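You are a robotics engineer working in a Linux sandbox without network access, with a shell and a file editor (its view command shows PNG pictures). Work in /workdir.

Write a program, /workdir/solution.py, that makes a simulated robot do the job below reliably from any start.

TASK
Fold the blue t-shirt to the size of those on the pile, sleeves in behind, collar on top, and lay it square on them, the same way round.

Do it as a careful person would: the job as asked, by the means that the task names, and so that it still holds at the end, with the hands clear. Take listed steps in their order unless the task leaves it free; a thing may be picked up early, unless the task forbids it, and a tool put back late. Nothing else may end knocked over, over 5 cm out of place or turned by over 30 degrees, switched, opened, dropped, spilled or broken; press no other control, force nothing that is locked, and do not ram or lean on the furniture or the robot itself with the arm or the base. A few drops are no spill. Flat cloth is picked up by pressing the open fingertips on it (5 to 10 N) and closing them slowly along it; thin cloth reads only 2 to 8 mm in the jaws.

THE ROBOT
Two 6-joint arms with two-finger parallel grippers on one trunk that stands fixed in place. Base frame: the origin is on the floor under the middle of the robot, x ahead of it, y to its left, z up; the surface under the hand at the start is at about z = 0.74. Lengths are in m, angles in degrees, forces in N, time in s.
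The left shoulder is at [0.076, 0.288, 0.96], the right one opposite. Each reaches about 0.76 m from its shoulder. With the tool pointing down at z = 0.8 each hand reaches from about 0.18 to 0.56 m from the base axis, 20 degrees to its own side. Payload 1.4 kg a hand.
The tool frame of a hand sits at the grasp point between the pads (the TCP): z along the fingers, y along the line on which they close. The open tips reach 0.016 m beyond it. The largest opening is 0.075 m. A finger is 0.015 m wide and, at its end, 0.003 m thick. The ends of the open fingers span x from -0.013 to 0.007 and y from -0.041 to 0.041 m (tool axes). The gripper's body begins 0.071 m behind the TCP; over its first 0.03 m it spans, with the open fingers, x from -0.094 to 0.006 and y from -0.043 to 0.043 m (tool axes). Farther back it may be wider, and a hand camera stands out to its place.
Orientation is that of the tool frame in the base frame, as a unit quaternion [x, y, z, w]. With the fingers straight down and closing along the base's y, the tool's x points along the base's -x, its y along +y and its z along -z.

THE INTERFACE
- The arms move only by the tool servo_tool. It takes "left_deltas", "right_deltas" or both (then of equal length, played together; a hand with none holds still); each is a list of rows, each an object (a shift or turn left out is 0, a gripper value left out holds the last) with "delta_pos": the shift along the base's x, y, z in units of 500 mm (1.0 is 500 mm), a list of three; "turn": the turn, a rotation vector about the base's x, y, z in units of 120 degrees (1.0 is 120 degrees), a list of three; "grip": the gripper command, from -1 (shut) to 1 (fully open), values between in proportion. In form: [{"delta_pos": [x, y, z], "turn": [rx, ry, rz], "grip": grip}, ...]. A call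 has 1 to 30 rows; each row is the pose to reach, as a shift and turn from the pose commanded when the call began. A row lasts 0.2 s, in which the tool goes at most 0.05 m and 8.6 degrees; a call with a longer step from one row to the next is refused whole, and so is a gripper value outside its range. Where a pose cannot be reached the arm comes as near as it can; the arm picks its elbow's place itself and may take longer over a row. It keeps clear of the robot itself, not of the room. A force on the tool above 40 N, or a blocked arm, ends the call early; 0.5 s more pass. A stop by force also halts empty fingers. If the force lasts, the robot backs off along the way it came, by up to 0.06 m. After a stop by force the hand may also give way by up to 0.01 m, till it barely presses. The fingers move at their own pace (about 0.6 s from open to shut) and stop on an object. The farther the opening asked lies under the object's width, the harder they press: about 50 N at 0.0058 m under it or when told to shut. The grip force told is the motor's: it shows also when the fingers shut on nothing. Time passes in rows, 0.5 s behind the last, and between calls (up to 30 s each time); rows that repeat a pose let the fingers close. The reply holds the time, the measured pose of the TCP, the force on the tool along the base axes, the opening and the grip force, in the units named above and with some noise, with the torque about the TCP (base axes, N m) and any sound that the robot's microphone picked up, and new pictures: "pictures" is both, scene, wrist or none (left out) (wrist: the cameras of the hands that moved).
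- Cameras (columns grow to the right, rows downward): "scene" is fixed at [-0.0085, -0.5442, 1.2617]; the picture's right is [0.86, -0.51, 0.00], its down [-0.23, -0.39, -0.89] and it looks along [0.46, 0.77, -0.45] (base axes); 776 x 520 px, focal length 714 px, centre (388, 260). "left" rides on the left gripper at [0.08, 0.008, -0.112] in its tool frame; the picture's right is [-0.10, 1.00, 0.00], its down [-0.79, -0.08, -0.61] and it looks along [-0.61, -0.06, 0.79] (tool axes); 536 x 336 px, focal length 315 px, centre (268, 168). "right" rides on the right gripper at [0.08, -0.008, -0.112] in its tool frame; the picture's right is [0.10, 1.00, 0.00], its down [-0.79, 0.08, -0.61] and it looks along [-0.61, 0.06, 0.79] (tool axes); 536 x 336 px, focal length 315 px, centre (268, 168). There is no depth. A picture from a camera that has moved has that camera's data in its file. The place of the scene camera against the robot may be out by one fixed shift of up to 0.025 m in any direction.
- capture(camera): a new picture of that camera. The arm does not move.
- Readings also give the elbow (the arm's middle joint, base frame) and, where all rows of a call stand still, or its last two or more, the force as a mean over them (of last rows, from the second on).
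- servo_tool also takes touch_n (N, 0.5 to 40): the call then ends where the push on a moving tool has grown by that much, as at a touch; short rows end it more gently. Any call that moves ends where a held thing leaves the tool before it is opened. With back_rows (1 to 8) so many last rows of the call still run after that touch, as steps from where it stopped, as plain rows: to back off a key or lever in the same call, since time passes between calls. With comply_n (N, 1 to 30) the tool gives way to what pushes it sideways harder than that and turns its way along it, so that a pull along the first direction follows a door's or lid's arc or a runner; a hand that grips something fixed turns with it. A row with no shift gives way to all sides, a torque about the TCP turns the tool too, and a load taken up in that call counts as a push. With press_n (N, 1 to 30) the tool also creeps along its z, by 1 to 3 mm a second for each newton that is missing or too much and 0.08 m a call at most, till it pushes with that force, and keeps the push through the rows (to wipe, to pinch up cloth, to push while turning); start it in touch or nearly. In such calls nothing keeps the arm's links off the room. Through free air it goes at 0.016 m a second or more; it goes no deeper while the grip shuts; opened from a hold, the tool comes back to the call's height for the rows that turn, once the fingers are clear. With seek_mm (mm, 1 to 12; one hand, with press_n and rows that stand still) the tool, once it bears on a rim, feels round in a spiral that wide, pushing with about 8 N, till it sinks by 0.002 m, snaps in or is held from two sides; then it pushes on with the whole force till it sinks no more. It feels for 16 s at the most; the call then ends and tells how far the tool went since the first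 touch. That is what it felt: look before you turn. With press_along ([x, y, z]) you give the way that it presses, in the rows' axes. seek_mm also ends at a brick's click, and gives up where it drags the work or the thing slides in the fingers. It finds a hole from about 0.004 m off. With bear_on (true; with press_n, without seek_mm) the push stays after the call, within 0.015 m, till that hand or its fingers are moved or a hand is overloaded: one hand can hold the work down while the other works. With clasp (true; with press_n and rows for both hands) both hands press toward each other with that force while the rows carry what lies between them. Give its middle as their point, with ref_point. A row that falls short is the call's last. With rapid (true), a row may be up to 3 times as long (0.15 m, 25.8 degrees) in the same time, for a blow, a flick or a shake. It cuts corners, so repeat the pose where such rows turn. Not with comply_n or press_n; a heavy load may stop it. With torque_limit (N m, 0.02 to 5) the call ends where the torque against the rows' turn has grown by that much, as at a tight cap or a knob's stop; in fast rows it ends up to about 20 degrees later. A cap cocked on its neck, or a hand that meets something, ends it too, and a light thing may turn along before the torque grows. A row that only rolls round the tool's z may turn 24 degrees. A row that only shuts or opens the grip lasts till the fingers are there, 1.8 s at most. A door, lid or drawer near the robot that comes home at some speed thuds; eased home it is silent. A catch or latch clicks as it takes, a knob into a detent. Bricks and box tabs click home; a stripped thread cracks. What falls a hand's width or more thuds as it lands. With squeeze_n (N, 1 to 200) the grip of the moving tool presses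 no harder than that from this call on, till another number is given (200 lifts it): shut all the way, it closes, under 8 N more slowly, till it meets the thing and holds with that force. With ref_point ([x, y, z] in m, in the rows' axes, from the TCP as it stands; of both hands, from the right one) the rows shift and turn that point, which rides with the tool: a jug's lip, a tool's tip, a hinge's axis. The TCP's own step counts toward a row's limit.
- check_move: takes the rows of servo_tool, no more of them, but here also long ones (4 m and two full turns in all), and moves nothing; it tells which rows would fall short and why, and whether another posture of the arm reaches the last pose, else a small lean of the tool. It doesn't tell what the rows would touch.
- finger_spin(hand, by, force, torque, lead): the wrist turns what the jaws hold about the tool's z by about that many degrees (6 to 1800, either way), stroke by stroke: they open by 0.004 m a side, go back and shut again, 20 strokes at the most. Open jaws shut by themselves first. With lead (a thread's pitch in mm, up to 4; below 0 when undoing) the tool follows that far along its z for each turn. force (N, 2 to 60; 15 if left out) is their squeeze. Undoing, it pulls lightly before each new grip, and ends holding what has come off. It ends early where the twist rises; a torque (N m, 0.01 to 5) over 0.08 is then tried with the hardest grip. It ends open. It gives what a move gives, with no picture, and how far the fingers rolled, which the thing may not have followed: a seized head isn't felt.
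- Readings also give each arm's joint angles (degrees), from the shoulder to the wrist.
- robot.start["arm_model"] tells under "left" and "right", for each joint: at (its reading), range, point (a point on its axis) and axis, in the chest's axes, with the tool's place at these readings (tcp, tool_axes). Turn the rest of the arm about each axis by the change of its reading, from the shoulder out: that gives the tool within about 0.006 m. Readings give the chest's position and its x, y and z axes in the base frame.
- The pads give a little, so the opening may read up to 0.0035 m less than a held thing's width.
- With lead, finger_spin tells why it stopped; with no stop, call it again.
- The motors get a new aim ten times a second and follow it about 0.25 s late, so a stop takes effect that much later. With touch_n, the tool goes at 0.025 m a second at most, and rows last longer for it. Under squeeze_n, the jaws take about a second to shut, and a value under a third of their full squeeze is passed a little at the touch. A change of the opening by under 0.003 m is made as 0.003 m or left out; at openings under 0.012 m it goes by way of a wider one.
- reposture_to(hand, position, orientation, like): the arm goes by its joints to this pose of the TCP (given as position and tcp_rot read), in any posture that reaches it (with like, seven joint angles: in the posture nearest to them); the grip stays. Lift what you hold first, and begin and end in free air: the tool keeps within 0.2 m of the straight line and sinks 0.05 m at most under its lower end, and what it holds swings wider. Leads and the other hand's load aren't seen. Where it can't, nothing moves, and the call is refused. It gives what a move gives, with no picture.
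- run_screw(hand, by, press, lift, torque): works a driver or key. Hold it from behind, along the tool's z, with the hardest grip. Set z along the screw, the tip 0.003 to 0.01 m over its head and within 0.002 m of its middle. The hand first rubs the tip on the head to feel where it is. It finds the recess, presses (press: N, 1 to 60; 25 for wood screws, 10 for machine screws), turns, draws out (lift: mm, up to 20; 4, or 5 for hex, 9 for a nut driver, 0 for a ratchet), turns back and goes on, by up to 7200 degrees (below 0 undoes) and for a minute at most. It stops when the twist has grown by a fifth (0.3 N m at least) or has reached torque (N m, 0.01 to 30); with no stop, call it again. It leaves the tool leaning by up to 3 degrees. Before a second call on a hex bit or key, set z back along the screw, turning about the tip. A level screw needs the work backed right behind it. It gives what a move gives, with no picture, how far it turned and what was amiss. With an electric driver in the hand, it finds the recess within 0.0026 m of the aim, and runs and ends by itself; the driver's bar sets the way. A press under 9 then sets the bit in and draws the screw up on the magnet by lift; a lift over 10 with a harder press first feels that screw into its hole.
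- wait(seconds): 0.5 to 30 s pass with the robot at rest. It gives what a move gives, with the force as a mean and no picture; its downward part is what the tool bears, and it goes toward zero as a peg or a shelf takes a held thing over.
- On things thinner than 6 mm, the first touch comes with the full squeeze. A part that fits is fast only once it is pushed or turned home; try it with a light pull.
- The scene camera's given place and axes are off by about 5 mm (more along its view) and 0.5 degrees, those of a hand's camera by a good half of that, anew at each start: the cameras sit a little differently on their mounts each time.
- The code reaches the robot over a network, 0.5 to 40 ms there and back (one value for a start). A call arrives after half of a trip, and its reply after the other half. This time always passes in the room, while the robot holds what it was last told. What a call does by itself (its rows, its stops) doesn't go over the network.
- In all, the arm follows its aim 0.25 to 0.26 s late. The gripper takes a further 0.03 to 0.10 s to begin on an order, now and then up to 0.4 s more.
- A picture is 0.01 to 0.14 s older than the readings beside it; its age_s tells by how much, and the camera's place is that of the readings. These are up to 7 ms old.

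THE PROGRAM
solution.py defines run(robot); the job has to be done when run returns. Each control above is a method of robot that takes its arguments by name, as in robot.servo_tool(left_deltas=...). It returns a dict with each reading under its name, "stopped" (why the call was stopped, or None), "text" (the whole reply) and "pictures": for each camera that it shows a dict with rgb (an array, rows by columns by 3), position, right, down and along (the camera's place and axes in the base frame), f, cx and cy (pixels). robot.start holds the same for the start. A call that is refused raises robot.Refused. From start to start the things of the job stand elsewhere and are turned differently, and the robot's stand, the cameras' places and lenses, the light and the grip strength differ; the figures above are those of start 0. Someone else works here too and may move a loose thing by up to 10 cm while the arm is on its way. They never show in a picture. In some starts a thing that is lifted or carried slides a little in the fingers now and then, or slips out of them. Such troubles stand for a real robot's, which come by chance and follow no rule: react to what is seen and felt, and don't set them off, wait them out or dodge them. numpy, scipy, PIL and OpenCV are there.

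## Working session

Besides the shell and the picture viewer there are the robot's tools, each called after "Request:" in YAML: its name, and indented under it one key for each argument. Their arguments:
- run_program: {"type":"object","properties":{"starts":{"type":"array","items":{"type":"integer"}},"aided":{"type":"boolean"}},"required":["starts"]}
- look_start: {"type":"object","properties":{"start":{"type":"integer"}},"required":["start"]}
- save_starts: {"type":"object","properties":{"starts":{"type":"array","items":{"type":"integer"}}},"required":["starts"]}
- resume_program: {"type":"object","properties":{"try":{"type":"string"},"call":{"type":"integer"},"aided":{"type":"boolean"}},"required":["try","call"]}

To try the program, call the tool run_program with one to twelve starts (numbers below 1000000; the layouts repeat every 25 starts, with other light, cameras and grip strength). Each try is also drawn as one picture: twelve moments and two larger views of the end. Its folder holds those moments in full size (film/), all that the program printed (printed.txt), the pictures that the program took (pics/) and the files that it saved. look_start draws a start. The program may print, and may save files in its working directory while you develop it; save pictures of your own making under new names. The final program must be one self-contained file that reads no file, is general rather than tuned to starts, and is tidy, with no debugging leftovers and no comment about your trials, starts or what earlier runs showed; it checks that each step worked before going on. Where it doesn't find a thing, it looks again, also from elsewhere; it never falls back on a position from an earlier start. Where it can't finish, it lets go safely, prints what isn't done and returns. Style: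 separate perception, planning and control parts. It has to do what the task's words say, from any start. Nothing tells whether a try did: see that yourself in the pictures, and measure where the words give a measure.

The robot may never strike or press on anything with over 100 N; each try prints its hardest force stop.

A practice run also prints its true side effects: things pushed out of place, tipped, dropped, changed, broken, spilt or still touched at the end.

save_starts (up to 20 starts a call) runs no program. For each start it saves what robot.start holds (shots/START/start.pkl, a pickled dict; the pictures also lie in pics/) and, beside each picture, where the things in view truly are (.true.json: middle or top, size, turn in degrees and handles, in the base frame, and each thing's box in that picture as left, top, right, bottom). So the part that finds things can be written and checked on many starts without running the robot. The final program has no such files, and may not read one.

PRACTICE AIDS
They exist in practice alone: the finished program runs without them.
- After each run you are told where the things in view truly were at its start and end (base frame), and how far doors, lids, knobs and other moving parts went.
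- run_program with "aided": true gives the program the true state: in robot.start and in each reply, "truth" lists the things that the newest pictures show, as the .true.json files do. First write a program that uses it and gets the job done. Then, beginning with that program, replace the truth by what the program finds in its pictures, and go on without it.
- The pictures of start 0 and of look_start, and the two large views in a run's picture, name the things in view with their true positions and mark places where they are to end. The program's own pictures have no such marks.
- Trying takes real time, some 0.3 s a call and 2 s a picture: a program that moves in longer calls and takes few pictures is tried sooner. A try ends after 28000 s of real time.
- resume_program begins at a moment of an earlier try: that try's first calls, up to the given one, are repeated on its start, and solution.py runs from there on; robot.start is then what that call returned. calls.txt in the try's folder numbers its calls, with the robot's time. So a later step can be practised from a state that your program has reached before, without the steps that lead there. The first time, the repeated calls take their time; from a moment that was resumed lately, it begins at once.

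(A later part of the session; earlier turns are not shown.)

View /workdir/v/m0.png

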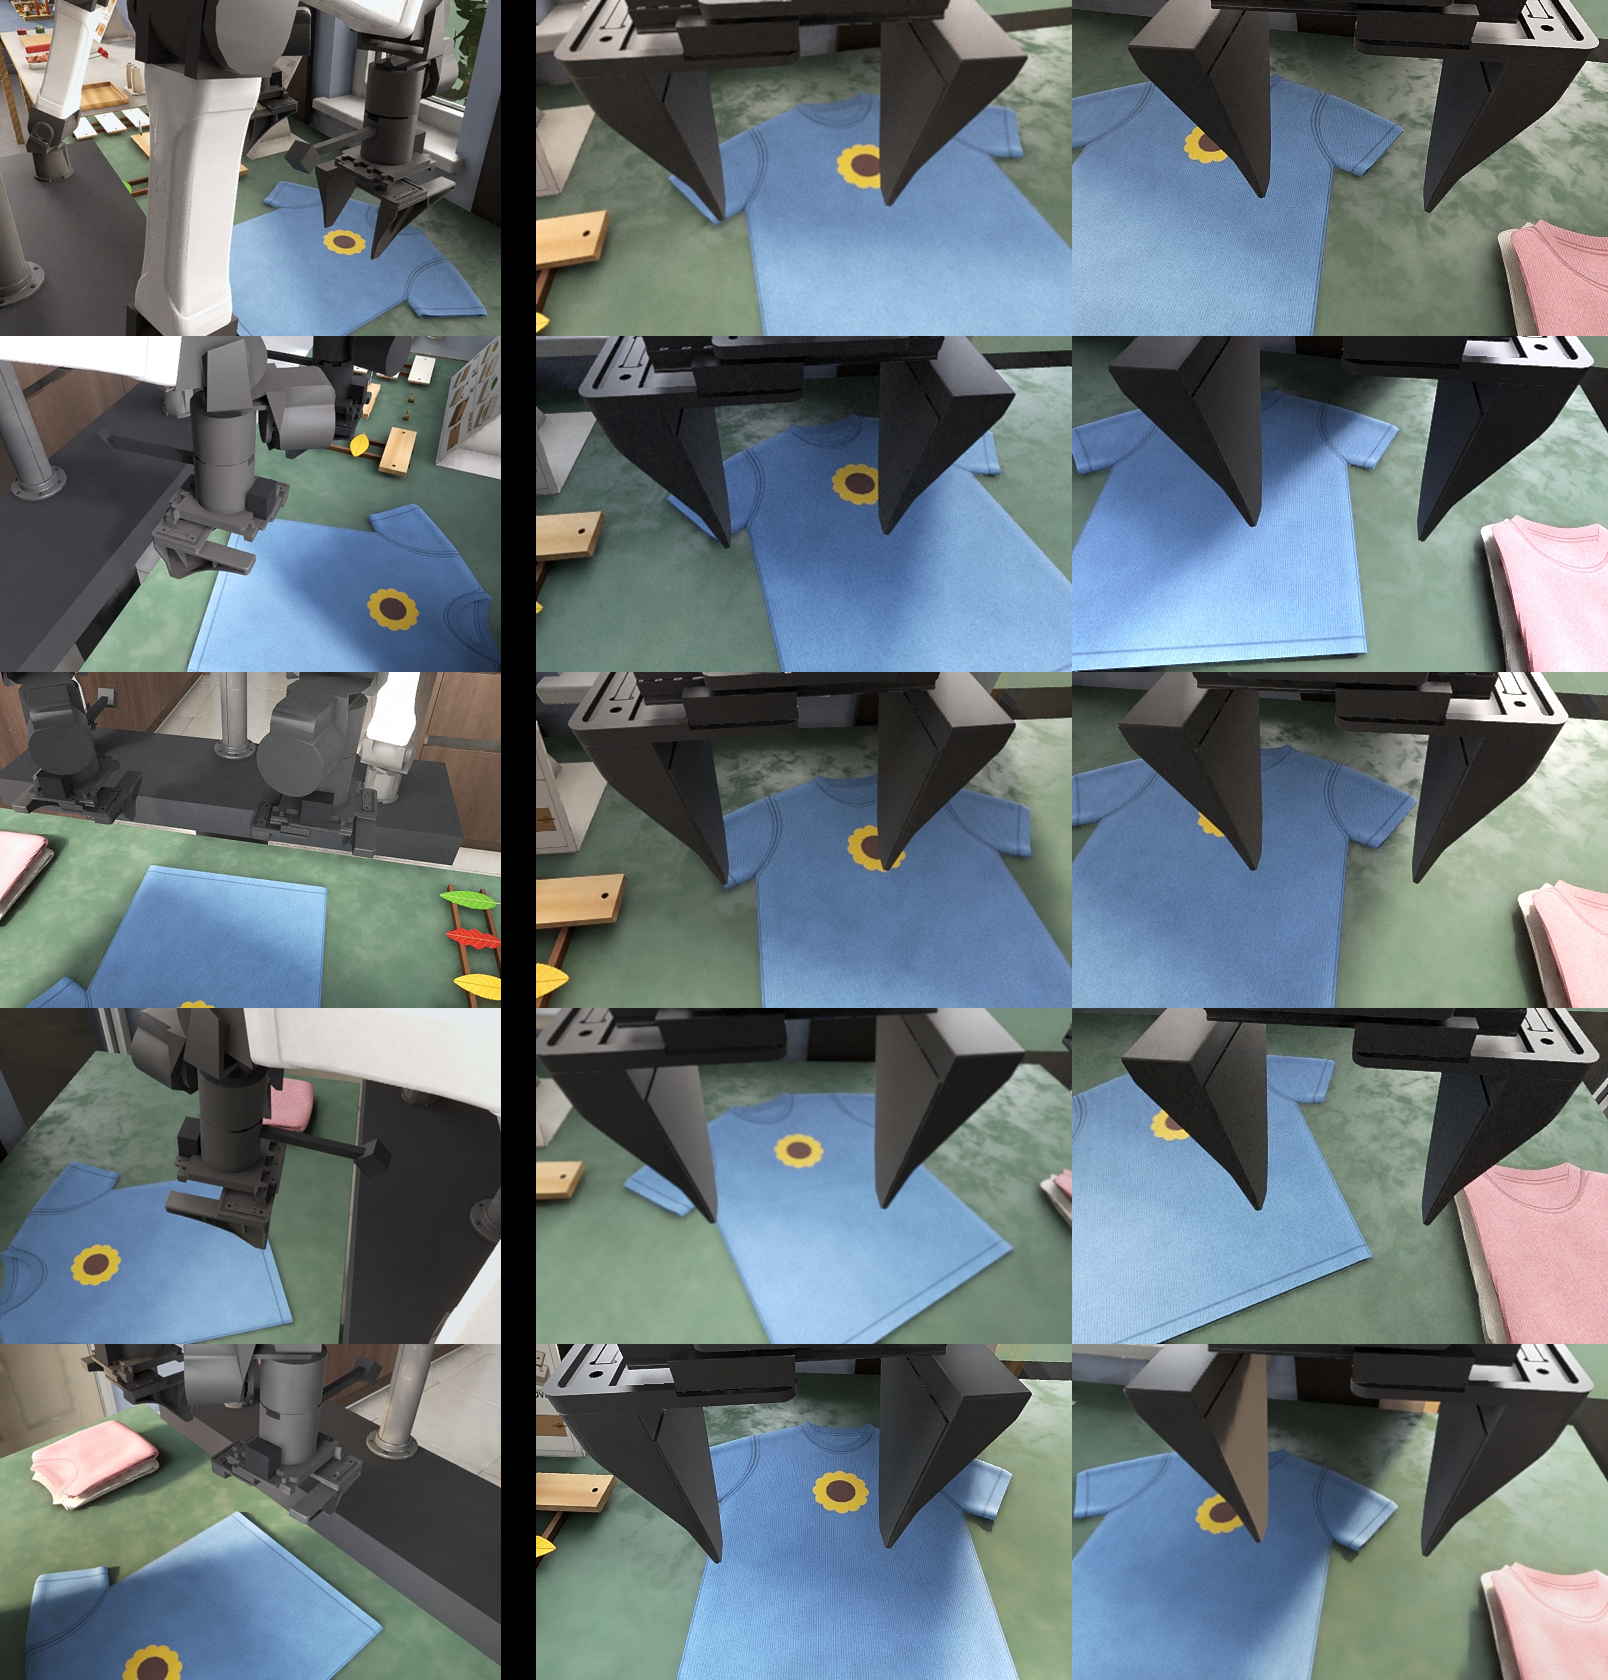

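View /workdir/v/m1.png

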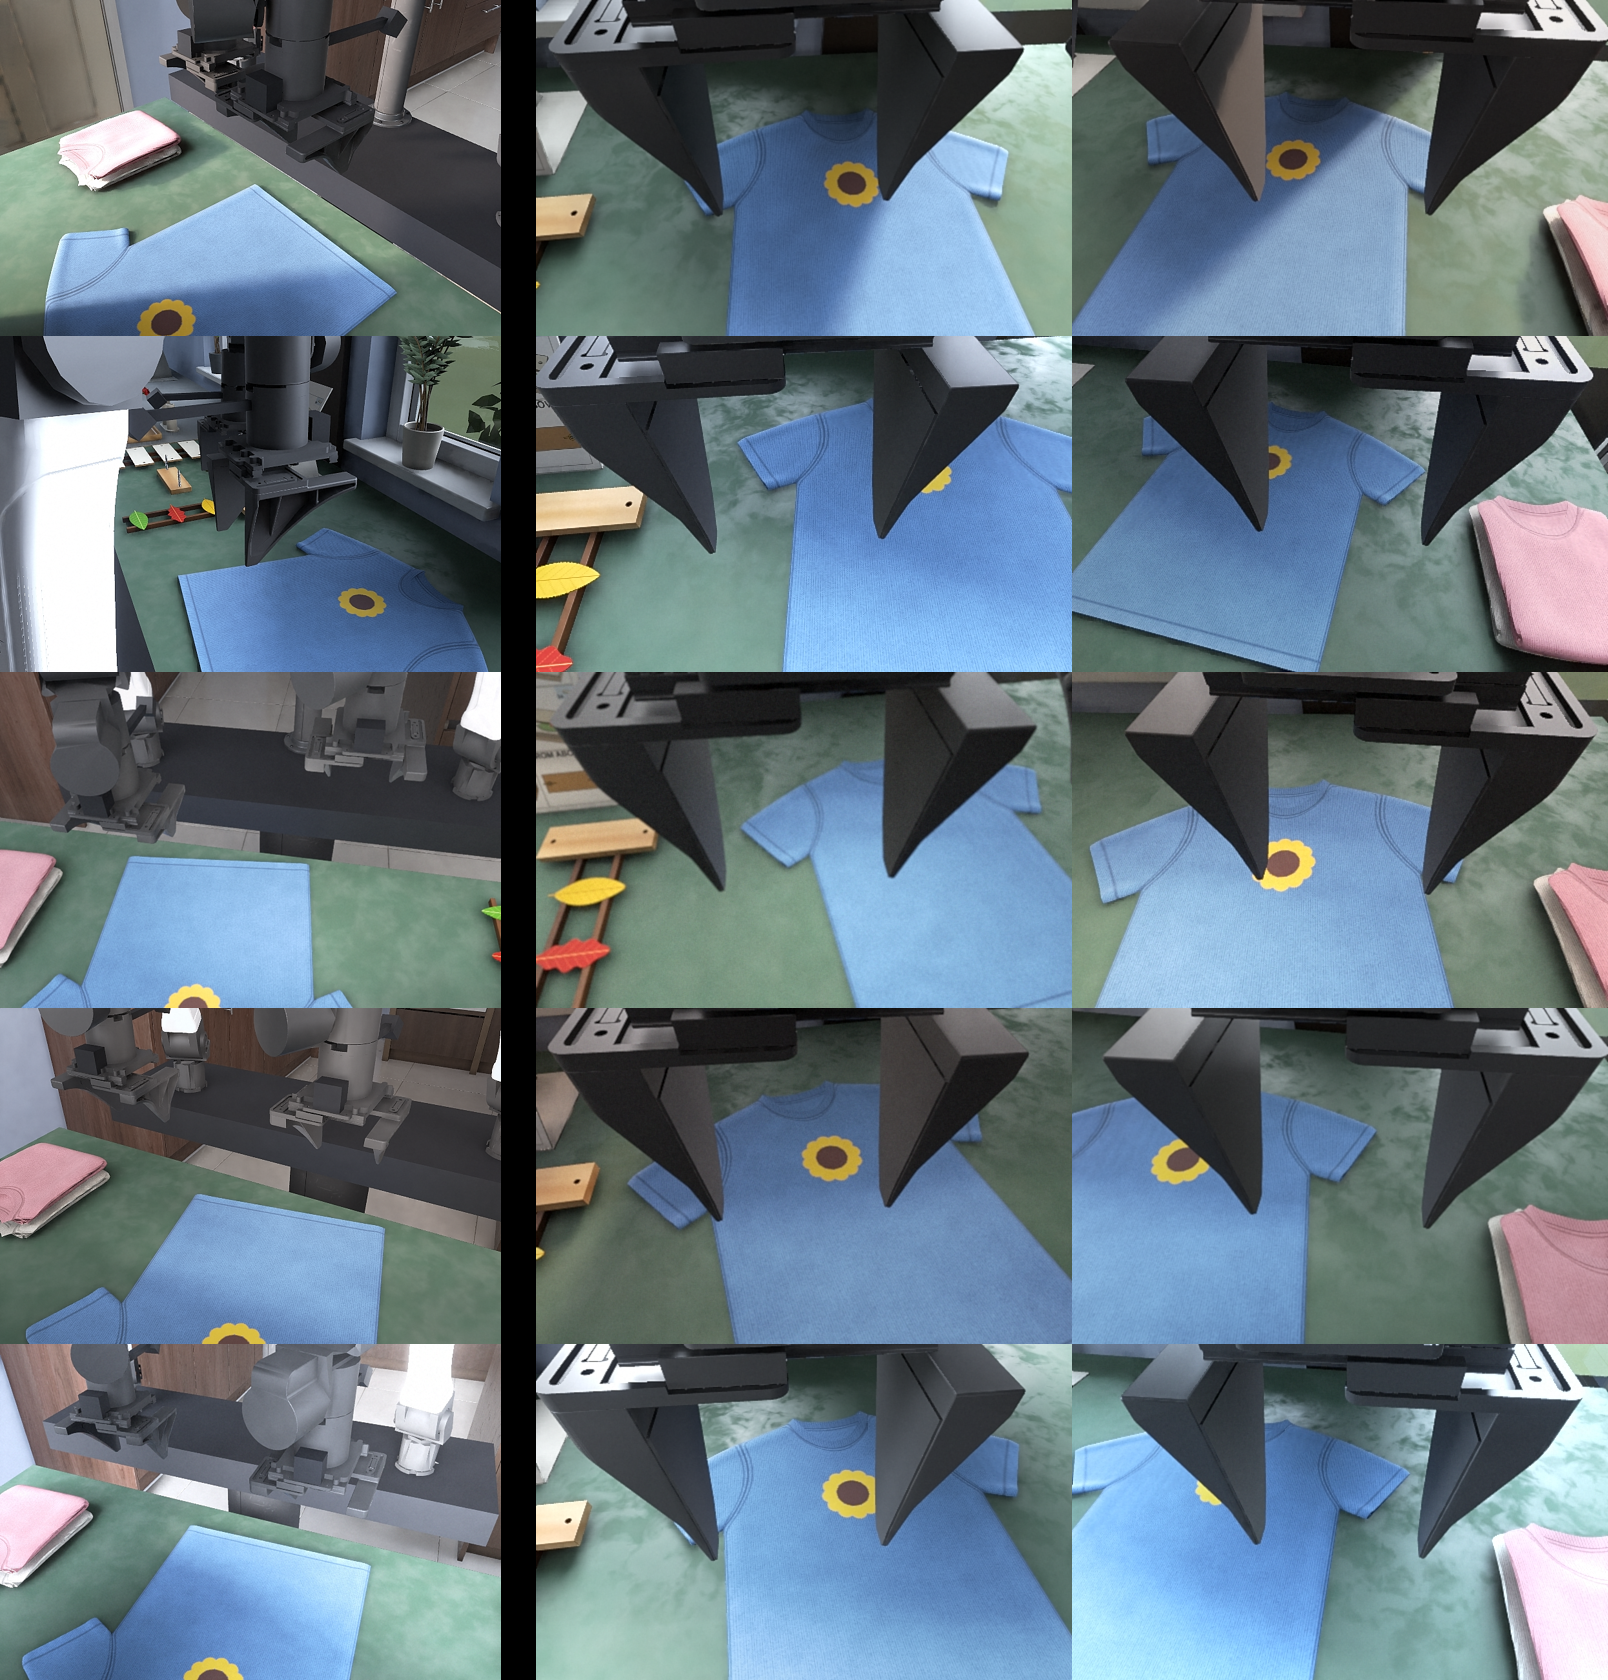

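```bash
cd /workdir; mkdir -p dev; cat > dev/common.py <<'EOF'
import json,pickle,numpy as np,cv2
def load(i):
    s=pickle.load(open(f'/workdir/shots/{i}/start.pkl','rb'))
    t=json.load(open(f'/workdir/shots/{i}/pics/000_scene.true.json'))['things']
    return s,{o['name']:o for o in t}
def project(p,P):
    d=np.asarray(P,float)-np.asarray(p['position'])
    z=d@np.asarray(p['along'])
    return np.stack([p['cx']+p['f']*(d@np.asarray(p['right']))/z,p['cy']+p['f']*(d@np.asarray(p['down']))/z],-1),z
def shirt_pose(o):
    c=np.array(o['centre'][:2]); n=np.array(o['neck'][:2]); d=n-c
    return c,np.arctan2(d[1],d[0])
def rect(p,origin,ang,ur,vr,res,z=0.742):
    u=np.arange(ur[1],ur[0],-res); v=np.arange(vr[1],vr[0],-res)
    U,V=np.meshgrid(u,v,indexing='ij')
    X=origin[0]+U*np.cos(ang)-V*np.sin(ang); Y=origin[1]+U*np.sin(ang)+V*np.cos(ang)
    px,zz=project(p,np.stack([X,Y,np.full_like(X,z)],-1))
    px[zz<0.01]=-10
    return cv2.remap(np.ascontiguousarray(p['rgb']),px[...,0].astype('f4')-0.5,px[...,1].astype('f4')-0.5,cv2.INTER_LINEAR)
EOF
cat > dev/r1.py <<'EOF'
from common import *
ims=[]
for i in [14,16,17,18,23,3,4,10]:
    s,t=load(i)
    c,a=shirt_pose(t['blue t-shirt'])
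    im=rect(s['pictures']['scene'],(0,0),0,(0.05,0.85),(-0.7,0.6),0.0027)
    o=t['blue t-shirt']
    for q in o['own_corners']+[o['neck'],o['centre']]:
        cv2.circle(im,(int((0.6-q[1])/0.0027),int((0.85-q[0])/0.0027)),2,(255,0,0),-1)
    ims.append(im)
ims.append(ims[-1]*0)
W=np.vstack([np.hstack(ims[k:k+3]) for k in range(0,9,3)])
cv2.imwrite('/workdir/v/r1.png',W[...,::-1])
EOF
cd dev; python3 r1.py
```

```text
(no output)
```

View /workdir/v/r1.png

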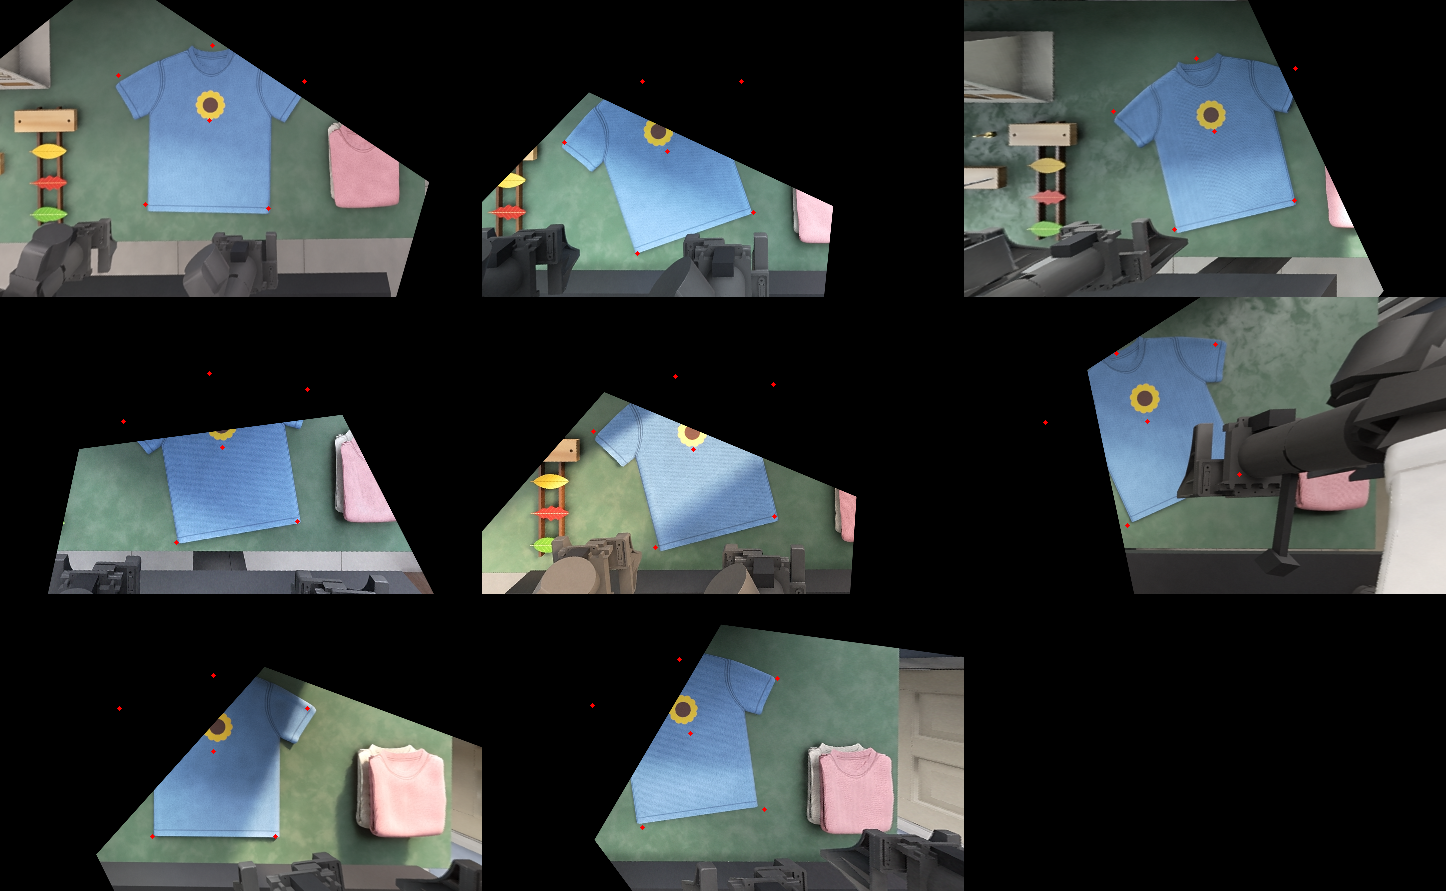

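```bash
cd /workdir/dev; cat > kin.py <<'EOF'
import numpy as np
from scipy.spatial.transform import Rotation as Rot
from common import load
class Arm:
    def __init__(s,m,chest=(0,0,0.96)):
        keep=[0,1,3,4,5,6]
        s.at=np.radians(np.array(m['at'])[keep]); s.rng=np.radians(np.array(m['range'])[keep])
        s.pt=np.array(m['point'])[keep]+chest; s.ax=np.array(m['axis'])[keep]; s.ax/=np.linalg.norm(s.ax,axis=1)[:,None]
        s.tcp=np.array(m['tcp'])+chest; s.R0=Rot.from_matrix(np.array(m['tool_axes']).T).as_matrix()
    def fk(s,q,full=False):
        R=np.eye(3);t=np.zeros(3);P=[];A=[]
        for i in range(6):
            p=R@s.pt[i]+t;a=R@s.ax[i];P.append(p);A.append(a)
            d=q[i]-s.at[i];K=np.array([[0,-a[2],a[1]],[a[2],0,-a[0]],[-a[1],a[0],0]])
            Ri=np.eye(3)+np.sin(d)*K+(1-np.cos(d))*K@K
            R=Ri@R;t=Ri@(t-p)+p
        if full: return R@s.tcp+t,R@s.R0,np.array(P),np.array(A)
        return R@s.tcp+t,R@s.R0
    def ik(s,p,R,q=None,it=60):
        q=s.at.copy() if q is None else q.copy()
        for k in range(it):
            pp,RR,P,A=s.fk(q,True)
            e=np.r_[p-pp,0.2*Rot.from_matrix(R@RR.T).as_rotvec()]
            if np.abs(e).max()<2e-4:break
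            J=np.vstack([np.cross(A,pp-P).T,0.2*A.T])
            dq=J.T@np.linalg.solve(J@J.T+1e-4*np.eye(6),e)
            dq*=min(1,0.4/np.abs(dq).max())
            q=np.clip(q+dq,s.rng[:,0],s.rng[:,1])
        return q,np.linalg.norm(e)
DOWN=np.diag([-1.,1,-1])
def orient(yaw,pitch,roll=0):
    # pitch>0: fingertips point away along the yaw direction
    return Rot.from_euler('ZY',[yaw,-pitch],degrees=True).as_matrix()@DOWN@Rot.from_euler('z',-roll,degrees=True).as_matrix()
s0,_=load(0)
ARMS={h:Arm(s0['arm_model'][h]) for h in('left','right')}
if __name__=='__main__':
    a=ARMS['left']
    for z in (0.755,0.85,0.95,1.05,1.15,1.25):
        row=[]
        for pitch in (-30,-15,0,15,30,45,60,75,90):
            ok=[]
            q=None
            for r in np.arange(0.05,0.85,0.01):
                q0,e=a.ik(np.array([0.06+r,0.3,z]),orient(0,pitch),np.radians([0,30,90,40,90,0]))
                if e<1e-3: ok.append(r)
            row.append('%3d:%.2f-%.2f'%(pitch,min(ok),max(ok)) if ok else '%3d:---------'%pitch)
        print(z,' '.join(row))
EOF
python3 kin.py
```

```text
0.755 -30:0.05-0.35 -15:0.05-0.42   0:0.06-0.49  15:0.12-0.55  30:0.19-0.61  45:0.25-0.67  60:0.32-0.72  75:0.46-0.74  90:0.58-0.75
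0.85 -30:0.05-0.31 -15:0.05-0.40   0:0.05-0.47  15:0.05-0.53  30:0.07-0.60  45:0.14-0.66  60:0.28-0.72  75:0.34-0.75  90:0.53-0.77
0.95 -30:0.05-0.17 -15:0.05-0.30   0:0.05-0.41  15:0.05-0.50  30:0.05-0.57  45:0.07-0.64  60:0.16-0.70  75:0.22-0.74  90:0.34-0.77
1.05 -30:--------- -15:---------   0:---------  15:0.12-0.41  30:0.08-0.50  45:0.05-0.58  60:0.05-0.66  75:0.15-0.72  90:0.22-0.76
1.15 -30:--------- -15:---------   0:---------  15:---------  30:0.21-0.36  45:0.11-0.49  60:0.05-0.58  75:0.05-0.66  90:0.11-0.72
1.25 -30:--------- -15:---------   0:---------  15:---------  30:---------  45:---------  60:0.13-0.46  75:0.05-0.57  90:0.05-0.65
```

```bash
cd /workdir; cat > dev/lib0.py <<'EOF'
import time, os, sys, pickle
import numpy as np, cv2
from scipy.spatial.transform import Rotation as Rot, Slerp
DOWN=np.diag([-1.,1,-1])
def orient(yaw,pitch,roll=0):
    return Rot.from_euler('ZY',[yaw,-pitch],degrees=True).as_matrix()@DOWN@Rot.from_euler('z',-roll,degrees=True).as_matrix()
class R:
    def __init__(s,robot):
        s.r=robot; s.last=robot.start; s.cmd={h:s.pose(h) for h in('left','right')}; s.t0=time.time(); s.n=0
    def pose(s,h):
        return np.array(s.last[h+'_position']),Rot.from_quat(s.last[h+'_tcp_rot']).as_matrix()
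    def show(s,tag,hs=('left','right')):
        L=s.last
        print('[%s] t=%.1f wall=%.0f stopped=%s'%(tag,L['time_s'],time.time()-s.t0,L['stopped']))
        for h in hs:
            p,Rm=s.pose(h)
            print('    ',h,p.round(4),'cmd-err',((p-s.cmd[h][0])*1000).round(1),'rot-err',Rot.from_matrix(Rm@s.cmd[h][1].T).as_rotvec(degrees=True).round(1),'F',L[h+'_wrist_force'],'gap',L[h+'_finger_gap'],L[h+'_grasp_force'])
    def rows(s,paths,tag='',**kw):
        a={}
        for h,path in paths.items():
            p0,R0=s.cmd[h]; rows=[]
            for p,Rm,g in path:
                row={'delta_pos':[float(x) for x in (p-p0)/0.5],'turn':[float(x) for x in Rot.from_matrix(Rm@R0.T).as_rotvec(degrees=True)/120]}
                if g is not None: row['grip']=float(g)
                rows.append(row)
            a[h+'_deltas']=rows
        s.last=s.r.servo_tool(**a,**kw)
        for h,path in paths.items(): s.cmd[h]=(path[-1][0].copy(),path[-1][1].copy())
        s.show(tag,list(paths))
        return s.last
    def go(s,tg,step=0.04,astep=8,grip=None,hold=0,tag='',**kw):
        # tg: hand -> list of (p,R) waypoints
        tg={h:(w if isinstance(w,list) else [w]) for h,w in tg.items()}
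        paths={h:[] for h in tg}; cur={h:s.cmd[h] for h in tg}
        for k in range(len(next(iter(tg.values())))):
            n=1
            for h in tg:
                p,Rm=tg[h][k]; p=np.array(p,float)
                n=max(n,int(np.ceil(np.linalg.norm(p-cur[h][0])/step)),int(np.ceil(np.degrees(Rot.from_matrix(Rm@cur[h][1].T).magnitude())/astep)))
            for h in tg:
                p,Rm=tg[h][k]; p=np.array(p,float); p0,R0=cur[h]; rv=Rot.from_matrix(Rm@R0.T).as_rotvec()
                for i in range(1,n+1): paths[h].append((p0+(p-p0)*i/n,Rot.from_rotvec(rv*i/n).as_matrix()@R0,grip))
                cur[h]=(p,Rm)
        for h in tg: paths[h]+= [paths[h][-1]]*hold
        N=len(next(iter(paths.values())))
        for i in range(0,N,30):
            k2=dict(kw)
            if i+30<N: k2.pop('pictures',None)
            s.rows({h:paths[h][i:i+30] for h in paths},tag,**k2)
            if s.last['stopped']: break
        return s.last
    def sync(s,*hs):
        for h in hs: s.cmd[h]=s.pose(h)
    def truth(s):
        for o in s.last.get('truth') or []:
            if 'blue' in o['name']: print('   TRUTH',o); return o
EOF
cat > dev/e1.py <<'EOF'
def run(robot):
    print(os.getcwd(), os.listdir('.'), os.path.exists('/workdir/dev'))
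    r=R(robot)
    print([m for m in dir(robot) if not m.startswith('_')])
    o=r.truth()
    c=np.array(o['own_corners'])
    mid=(c[0]+c[1])/2; u=np.array(o['neck'])-mid; u[2]=0; u/=np.linalg.norm(u); v=np.array([-u[1],u[0],0])
    yaw=np.degrees(np.arctan2(u[1],u[0]))
    pl=mid+0.03*u+0.11*v; pr=mid+0.03*u-0.11*v
    Rm=orient(yaw,0)
    up=np.array([0,0,1.])
    r.go({'left':(pl+0.06*up,Rm),'right':(pr+0.06*up,Rm)},hold=2,tag='above',pictures='both')
    print(r.last['text'])
    r.go({'left':(pl+0.0*up,Rm)},step=0.005,tag='touch',touch_n=5)
    print(r.last['text'])
    r.sync('left')
    r.go({'left':r.cmd['left']},hold=5,tag='press',press_n=7,pictures='wrist')
    print(r.last['text'])
    r.sync('left')
    r.rows({'left':[(*r.cmd['left'],g) for g in np.linspace(0.8,-1,10)]+[(*r.cmd['left'],-1)]*2},'close',press_n=7,pictures='both')
    print(r.last['text'])
    r.sync('left')
    r.go({'left':(r.cmd['left'][0]+0.08*up,Rm)},step=0.02,hold=2,tag='lift',pictures='both')
    print(r.last['text']); r.truth()
    r.go({'left':(r.cmd['left'][0]+0.12*up,Rm)},step=0.02,hold=2,tag='lift',pictures='both')
    print(r.last['text']); r.truth()
    robot.capture(camera='right')
EOF
cat dev/lib0.py dev/e1.py > solution.py
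```

```text
(no output)
```

Request:
run_program:
  starts: [14]
  aided: true

```text
start 14: the program ran to its end; ended at 18 s after 7 calls; force stops 0; side effects: tee is still touched; picture: runs/004_start14/film.png
truly, at the start (base frame, m): blue t-shirt middle [0.524, 0.033, 0.742], its own corners (two of the hem, then the upper outer ends) [[0.298, 0.207, 0.742], [0.287, -0.126, 0.742], [0.63, -0.223, 0.743], [0.647, 0.281, 0.743]], the middle of its top edge [0.727, 0.026, 0.742], 100% lying open; red oak leaf middle [0.382, 0.47, 0.753], turned -90.0 degrees; green salal leaf middle [0.297, 0.47, 0.753], turned -90.0 degrees; folded pink t-shirt middle [0.427, -0.385, 0.771], turned -89.0 degrees; leaf rest middle [0.425, 0.47, 0.746], turned -90.0 degrees; folded cream t-shirt middle [0.437, -0.381, 0.75], turned -91.0 degrees; yellow beech leaf middle [0.467, 0.47, 0.753], turned -90.0 degrees; press lid middle [0.552, 0.47, 0.758], turned -90.0 degrees
truly, at the end (base frame, m): blue t-shirt middle [0.462, 0.086, 0.775], its own corners (two of the hem, then the upper outer ends) [[0.293, 0.171, 0.892], [0.246, 0.062, 0.753], [0.537, -0.171, 0.743], [0.539, 0.312, 0.742]], the middle of its top edge [0.645, 0.07, 0.742], 75% lying open; folded cream t-shirt middle [0.437, -0.381, 0.75], turned -91.0 degrees; folded pink t-shirt middle [0.427, -0.385, 0.771], turned -89.0 degrees; red oak leaf middle [0.382, 0.47, 0.753], turned -90.0 degrees; green salal leaf middle [0.297, 0.47, 0.753], turned -90.0 degrees; leaf rest middle [0.425, 0.47, 0.746], turned -90.0 degrees; yellow beech leaf middle [0.467, 0.47, 0.753], turned -90.0 degrees; press lid middle [0.552, 0.47, 0.758], turned -90.0 degrees
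006]
left_wrist_force: [-0.3, 0.2, -1.6]
left_mean force: [0.05, 0.41, -2.44]
left_wrist_torque: [-0.06, -0.04, -0.05]
left_finger_gap: 0.0032
left_grasp_force: 55.4
left_joint angles: [26.6, 26.6, 0.0, 110.4, 44.0, 90.7, 24.7]
left_elbow: [0.1842, 0.2381, 1.1958]
right_position: [0.3193, -0.0701, 0.8066]
right_tcp_rot: [0.017, 1.0, 0.005, 0.001]
right_wrist_force: [-0.9, 0.7, 1.3]
right_mean force: [0.33, -0.08, 0.17]
right_wrist_torque: [0.0, -0.01, -0.01]
right_finger_gap: 0.0751
right_grasp_force: 0.0
right_joint angles: [36.8, 33.1, 0.0, 102.7, 43.7, 89.6, 38.8]
right_elbow: [0.192, -0.2021, 1.1812]
left joints allow a turn about the tool's z of: [150.0, -90.0]
chest position: [0.0002, -0.0002, 0.9598]
chest axes: [[1.0, 0.0, 0.0], [0.0, 1.0, 0.0], [0.0, 0.0, 1.0]]
   TRUTH {'name': 'blue t-shirt', 'centre': [0.506, 0.054, 0.749], 'corners': [[0.26, -0.062, 0.753], [0.581, -0.213, 0.743], [0.728, 0.087, 0.742], [0.298, 0.178, 0.796]], 'top_z': 0.817, 'own_corners': [[0.293, 0.172, 0.775], [0.26, -0.062, 0.753], [0.592, -0.207, 0.743], [0.63, 0.288, 0.742]], 'lies_open': 0.96, 'neck': [0.707, 0.034, 0.742]}
[lift] t=18.4 wall=75 stopped=None
     left [0.3266 0.1473 0.9363] cmd-err [ -3.7   5.5 -20.5] rot-err [ 1.2  0.8 -0. ] F [0.7, 0.5, -0.6] gap 0.0032 56.0
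time_s: 18.4
left_position: [0.3266, 0.1473, 0.9363]
left_tcp_rot: [0.017, 1.0, 0.01, -0.007]
left_wrist_force: [0.7, 0.5, -0.6]
left_mean force: [0.61, -0.03, -1.55]
left_wrist_torque: [-0.09, -0.02, -0.01]
left_finger_gap: 0.0032
left_grasp_force: 56.0
left_joint angles: [26.7, 18.1, 0.0, 93.7, 69.4, 90.7, 24.7]
left_elbow: [0.1512, 0.2538, 1.211]
right_position: [0.3193, -0.0701, 0.8066]
right_tcp_rot: [0.017, 1.0, 0.005, 0.001]
right_wrist_force: [-0.5, -0.1, 0.4]
right_mean force: [0.08, 0.27, 0.05]
right_wrist_torque: [-0.03, 0.0, 0.01]
right_finger_gap: 0.0751
right_grasp_force: 0.0
right_joint angles: [36.8, 33.1, 0.0, 102.7, 43.7, 89.6, 38.8]
right_elbow: [0.192, -0.2021, 1.1812]
left joints allow a turn about the tool's z of: [150.0, -90.0]
chest position: [0.0002, -0.0002, 0.9598]
chest axes: [[1.0, 0.0, 0.0], [0.0, 1.0, 0.0], [0.0, 0.0, 1.0]]
   TRUTH {'name': 'blue t-shirt', 'centre': [0.463, 0.086, 0.775], 'corners': [[0.246, 0.062, 0.753], [0.525, -0.176, 0.743], [0.661, 0.124, 0.742], [0.528, 0.318, 0.743]], 'top_z': 0.934, 'own_corners': [[0.293, 0.171, 0.892], [0.246, 0.062, 0.753], [0.537, -0.171, 0.743], [0.539, 0.312, 0.742]], 'lies_open': 0.75, 'neck': [0.645, 0.07, 0.742]}
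```

```bash
cd /workdir; ls -R runs/004_start14; grep -v -e '^right_' -e '^chest' -e elbow runs/004_start14/printed.txt | head -90; cat runs/004_start14/calls.txt | cut -c1-200
```

```text
runs/004_start14:
calls.txt
film
film.png
pics
printed.txt
solution.py

runs/004_start14/film:
00_0s.png
01_0s.png
02_2s.png
03_2s.png
04_15s.png
05_15s.png
06_16s.png
07_16s.png
08_18s.png
09_18s.png
10_18s.png
11_18s.png

runs/004_start14/pics:
000_left.json
000_left.png
000_right.json
000_right.png
000_scene.json
000_scene.png
001_left.json
001_left.png
001_right.json
001_right.png
001_scene.json
001_scene.png
003_left.json
003_left.png
004_left.json
004_left.png
004_scene.json
004_scene.png
005_left.json
005_left.png
005_scene.json
005_scene.png
006_left.json
006_left.png
006_scene.json
006_scene.png
007_right.json
007_right.png
/workdir/runs/004_start14 ['.link', 'solution.py', 'printed.txt', 'pics'] True
['Refused', 'start']
   TRUTH {'name': 'blue t-shirt', 'centre': [0.524, 0.033, 0.742], 'corners': [[0.287, -0.126, 0.742], [0.63, -0.223, 0.743], [0.647, 0.281, 0.743], [0.298, 0.207, 0.742]], 'top_z': 0.749, 'own_corners': [[0.298, 0.207, 0.742], [0.287, -0.126, 0.742], [0.63, -0.223, 0.743], [0.647, 0.281, 0.743]], 'lies_open': 1.0, 'neck': [0.727, 0.026, 0.742]}
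[above] t=1.9 wall=2 stopped=None
     left [0.3272 0.1504 0.8062] cmd-err [1.  1.  4.2] rot-err [-0.4 -0.5 -0. ] F [0.7, -0.2, 0.6] gap 0.0751 0.1
     right [ 0.3193 -0.0699  0.8065] cmd-err [0.5 0.5 4.5] rot-err [ 0.6 -0.1 -0. ] F [-0.7, -0.4, 1.0] gap 0.0751 0.1
time_s: 1.9
left_position: [0.3272, 0.1504, 0.8062]
left_tcp_rot: [0.017, 1.0, -0.003, 0.004]
left_wrist_force: [0.7, -0.2, 0.6]
left_mean force: [0.25, 0.51, 1.1]
left_wrist_torque: [-0.04, 0.01, 0.0]
left_finger_gap: 0.0751
left_grasp_force: 0.1
left_joint angles: [25.8, 27.0, 0.0, 112.8, 39.7, 89.9, 23.9]
left joints allow a turn about the tool's z of: [150.0, -90.0]
right joints allow a turn about the tool's z of: [80.0, -160.0]
[touch] t=4.9 wall=7 stopped=stopped in row 12 (left hand): the force on the tool changed by as much as was asked; the commanded pose now lies on the row's line, as far along as the tool got
     left [0.328  0.1484 0.7614] cmd-err [ 1.8 -1.  19.4] rot-err [-0.3 -0.3  0.1] F [4.8, -1.2, -0.5] gap 0.0751 0.1
time_s: 4.9
left_position: [0.328, 0.1484, 0.7614]
left_tcp_rot: [0.016, 1.0, -0.003, 0.003]
left_wrist_force: [4.8, -1.2, -0.5]
left_wrist_torque: [0.02, 0.02, 0.02]
left_finger_gap: 0.0751
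left_grasp_force: 0.1
left_joint angles: [26.0, 33.8, 0.0, 114.8, 31.1, 89.8, 24.2]
left joints allow a turn about the tool's z of: [150.0, -90.0]
stopped in row 12 (left hand): the force on the tool changed by as much as was asked; the commanded pose now lies on the row's line, as far along as the tool got
[press] t=6.6 wall=14 stopped=None
     left [0.3286 0.1481 0.7592] cmd-err [ 0.6 -0.3 -2.2] rot-err [-0.1  0.  -0. ] F [-2.3, 1.7, 8.3] gap 0.0748 0.1
time_s: 6.6
left_position: [0.3286, 0.1481, 0.7592]
left_tcp_rot: [0.016, 1.0, -0.004, 0.003]
left_wrist_force: [-2.3, 1.7, 8.3]
left_mean force: [-2.6, 2.03, 6.5]
left_wrist_torque: [-0.14, 0.01, 0.02]
left_finger_gap: 0.0748
left_grasp_force: 0.1
left_joint angles: [26.0, 34.1, 0.0, 114.8, 30.6, 89.8, 24.2]
left joints allow a turn about the tool's z of: [150.0, -90.0]
[close] t=14.5 wall=48 stopped=None
     left [0.3303 0.1418 0.7568] cmd-err [ 1.7 -6.3 -2.4] rot-err [-1.1  0.  -0.1] F [-1.4, 0.3, 11.0] gap 0.0032 56.5
time_s: 14.5
left_position: [0.3303, 0.1418, 0.7568]
left_tcp_rot: [0.017, 1.0, -0.014, 0.003]
left_wrist_force: [-1.4, 0.3, 11.0]
left_mean force: [-1.66, 0.61, 9.69]
left_wrist_torque: [0.02, 0.02, -0.07]
left_finger_gap: 0.0032
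left_grasp_force: 56.5
left_joint angles: [26.3, 34.8, 0.0, 114.3, 29.9, 88.7, 24.4]
left joints allow a turn about the tool's z of: [150.0, -90.0]
[lift] t=16.3 wall=63 stopped=None
     left [0.3255 0.149  0.8179] cmd-err [ -4.8   7.2 -18.9] rot-err [ 1.   0.7 -0. ] F [-0.3, 0.2, -1.6] gap 0.0032 55.4
time_s: 16.3
left_position: [0.3255, 0.149, 0.8179]
left_tcp_rot: [0.017, 1.0, 0.009, -0.006]
left_wrist_force: [-0.3, 0.2, -1.6]
left_mean force: [0.05, 0.41, -2.44]
left_wrist_torque: [-0.06, -0.04, -0.05]
left_finger_gap: 0.0032
left_grasp_force: 55.4
left_joint angles: [26.6, 26.6, 0.0, 110.4, 44.0, 90.7, 24.7]
left joints allow a turn about the tool's z of: [150.0, -90.0]
   TRUTH {'name': 'blue t-shirt', 'centre': [0.506, 0.054, 0.749], 'corners': [[0.26, -0.062, 0.753], [0.581, -0.213, 0.743], [0.728, 0.087, 0.742], [0.298, 0.178, 0.796]], 'top_z': 0.817, 'own_corners': [[0.293, 0.172, 0.775], [0.26, -0.062, 0.753], [0.592, -0.207, 0.743], [0.63, 0.288, 0.742]], 'lies_open': 0.96, 'neck': [0.707, 0.034, 0.742]}
[lift] t=18.4 wall=75 stopped=None
     left [0.3266 0.1473 0.9363] cmd-err [ -3.7   5.5 -20.5] rot-err [ 1.2  0.8 -0. ] F [0.7, 0.5, -0.6] gap 0.0032 56.0
time_s: 18.4
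left_position: [0.3266, 0.1473, 0.9363]
left_tcp_rot: [0.017, 1.0, 0.01, -0.007]
left_wrist_force: [0.7, 0.5, -0.6]
left_mean force: [0.61, -0.03, -1.55]
left_wrist_torque: [-0.09, -0.02, -0.01]
left_finger_gap: 0.0032
left_grasp_force: 56.0
left_joint angles: [26.7, 18.1, 0.0, 93.7, 69.4, 90.7, 24.7]
left joints allow a turn about the tool's z of: [150.0, -90.0]
   TRUTH {'name': 'blue t-shirt', 'centre': [0.463, 0.086, 0.775], 'corners': [[0.246, 0.062, 0.753], [0.525, -0.176, 0.743], [0.661, 0.124, 0.742], [0.528, 0.318, 0.743]], 'top_z': 0.934, 'own_corners': [[0.293, 0.171, 0.892], [0.246, 0.062, 0.753], [0.537, -0.171, 0.743], [0.539, 0.312, 0.742]], 'lies_open': 0.75, 'neck': [0.645, 0.07, 0.742]}
1 1.9 s servo_tool
2 4.9 s servo_tool
3 6.6 s servo_tool
4 14.5 s servo_tool
5 16.3 s servo_tool
6 18.4 s servo_tool
7 18.4 s capture
```

View /workdir/runs/004_start14/film.png

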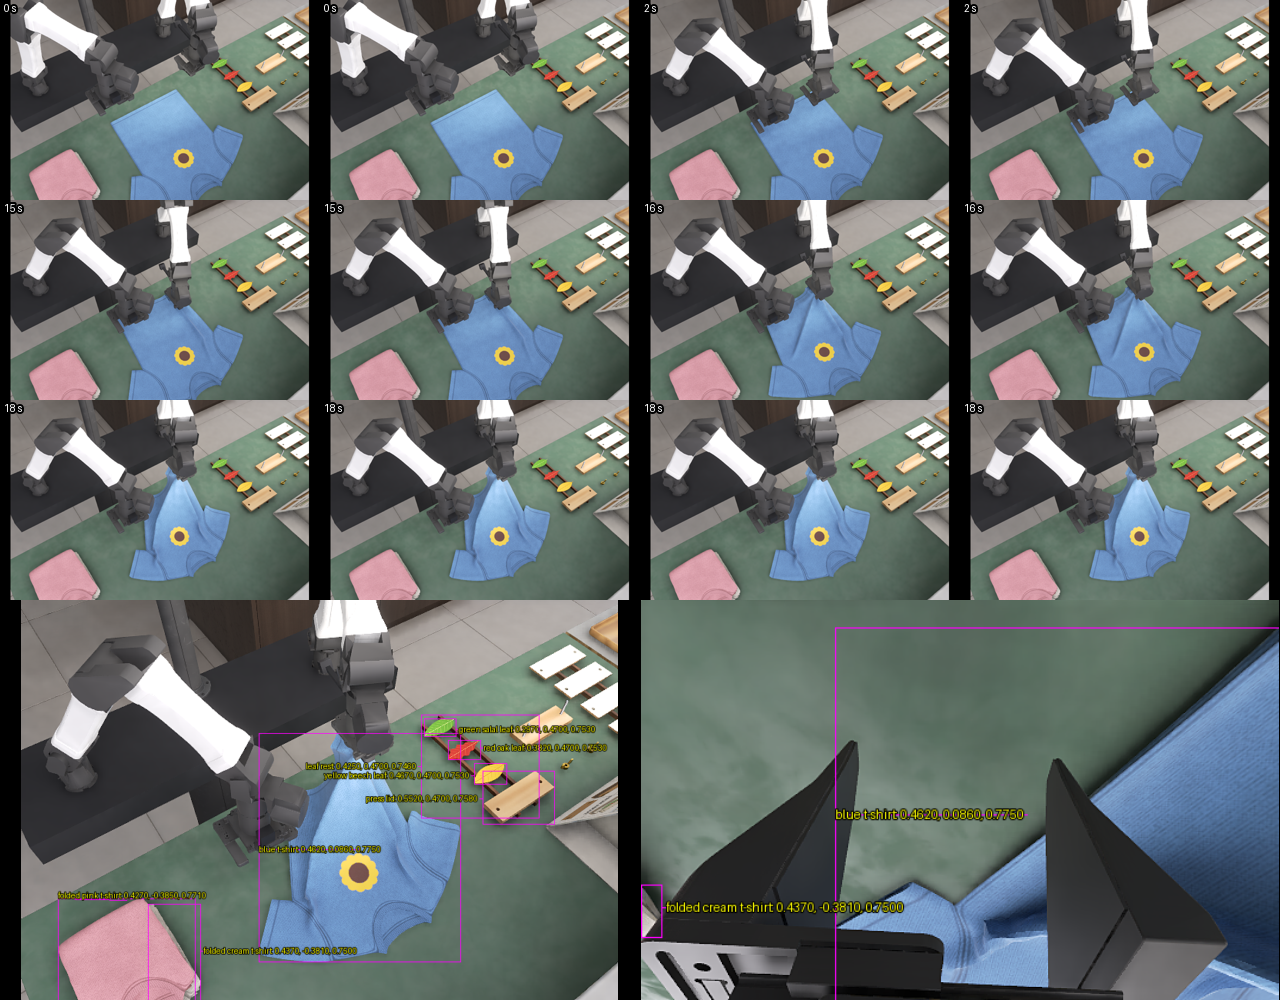

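```bash
cd /workdir; cat > dev/mont.py <<'EOF'
import sys,glob,os
from PIL import Image,ImageDraw
out=sys.argv[1]; cols=int(sys.argv[2]); w=int(sys.argv[3]); fs=sys.argv[4:]
ims=[]
for f in fs:
    im=Image.open(f).convert('RGB')
    if f.endswith('left.png') or f.endswith('right.png'): im=im.rotate(180)
    im=im.resize((w,int(im.height*w/im.width)),Image.LANCZOS)
    ImageDraw.Draw(im).text((3,3),os.path.basename(f) if len(set(os.path.dirname(g) for g in fs))==1 else f[-32:],fill=(255,255,0)); ims.append(im)
h=max(i.height for i in ims); rows=(len(ims)+cols-1)//cols
W=Image.new('RGB',(cols*w,rows*h))
for k,im in enumerate(ims): W.paste(im,((k%cols)*w,(k//cols)*h))
W.save(out)
EOF
P=runs/004_start14/pics; python3 dev/mont.py v/a.png 3 520 $P/003_left.png $P/004_left.png $P/005_left.png $P/006_left.png $P/006_scene.png $P/004_scene.png; python3 -c "
from PIL import Image; print(Image.open('/workdir/runs/004_start14/film/00_0s.png').size)"
```

```text
(640, 400)
```

View /workdir/v/a.png

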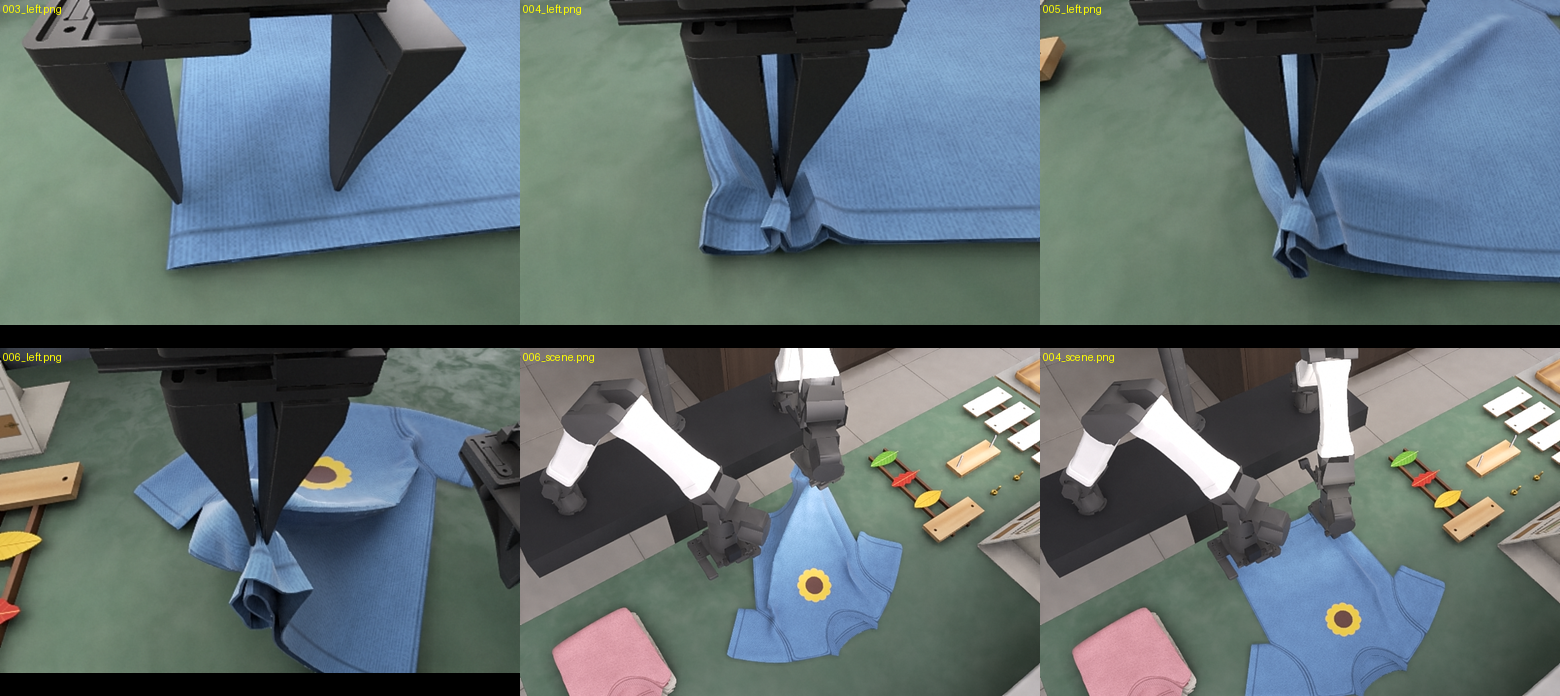

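```bash
cd /workdir/dev; which gcc g++ cc clang; python3 -c "import numba" ; python3 -c "import mujoco"; python3 -c "import matplotlib; print('mpl')"; cat > r2.py <<'EOF'
from common import *
ims=[]
for i in [14,17]:
    s,t=load(i)
    o=t['blue t-shirt']; c=np.array(o['own_corners'])[:,:2]; mid=(c[0]+c[1])/2; d=np.array(o['neck'][:2])-mid; a=np.arctan2(d[1],d[0])
    im=rect(s['pictures']['scene'],mid,a,(-0.05,0.5),(-0.3,0.3),0.0008)
    for u in np.arange(0,0.5,0.05): cv2.line(im,(0,int((0.5-u)/0.0008)),(2000,int((0.5-u)/0.0008)),(255,255,255),1)
    for v in np.arange(-0.25,0.3,0.05): cv2.line(im,(int((0.3-v)/0.0008),0),(int((0.3-v)/0.0008),2000),(255,255,255),1)
    ims.append(im)
cv2.imwrite('/workdir/v/r1.png',np.hstack(ims)[...,::-1])
EOF
python3 r2.py
```

```text
which: no gcc in (/usr/local/sbin:/usr/local/bin:/usr/sbin:/usr/bin:/sbin:/bin)
which: no g++ in (/usr/local/sbin:/usr/local/bin:/usr/sbin:/usr/bin:/sbin:/bin)
which: no cc in (/usr/local/sbin:/usr/local/bin:/usr/sbin:/usr/bin:/sbin:/bin)
which: no clang in (/usr/local/sbin:/usr/local/bin:/usr/sbin:/usr/bin:/sbin:/bin)
Traceback (most recent call last):
  File "<string>", line 1, in <module>
    import numba
ModuleNotFoundError: No module named 'numba'
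Traceback (most recent call last):
  File "<string>", line 1, in <module>
    import matplotlib; print('mpl')
    ^^^^^^^^^^^^^^^^^
ModuleNotFoundError: No module named 'matplotlib'
```

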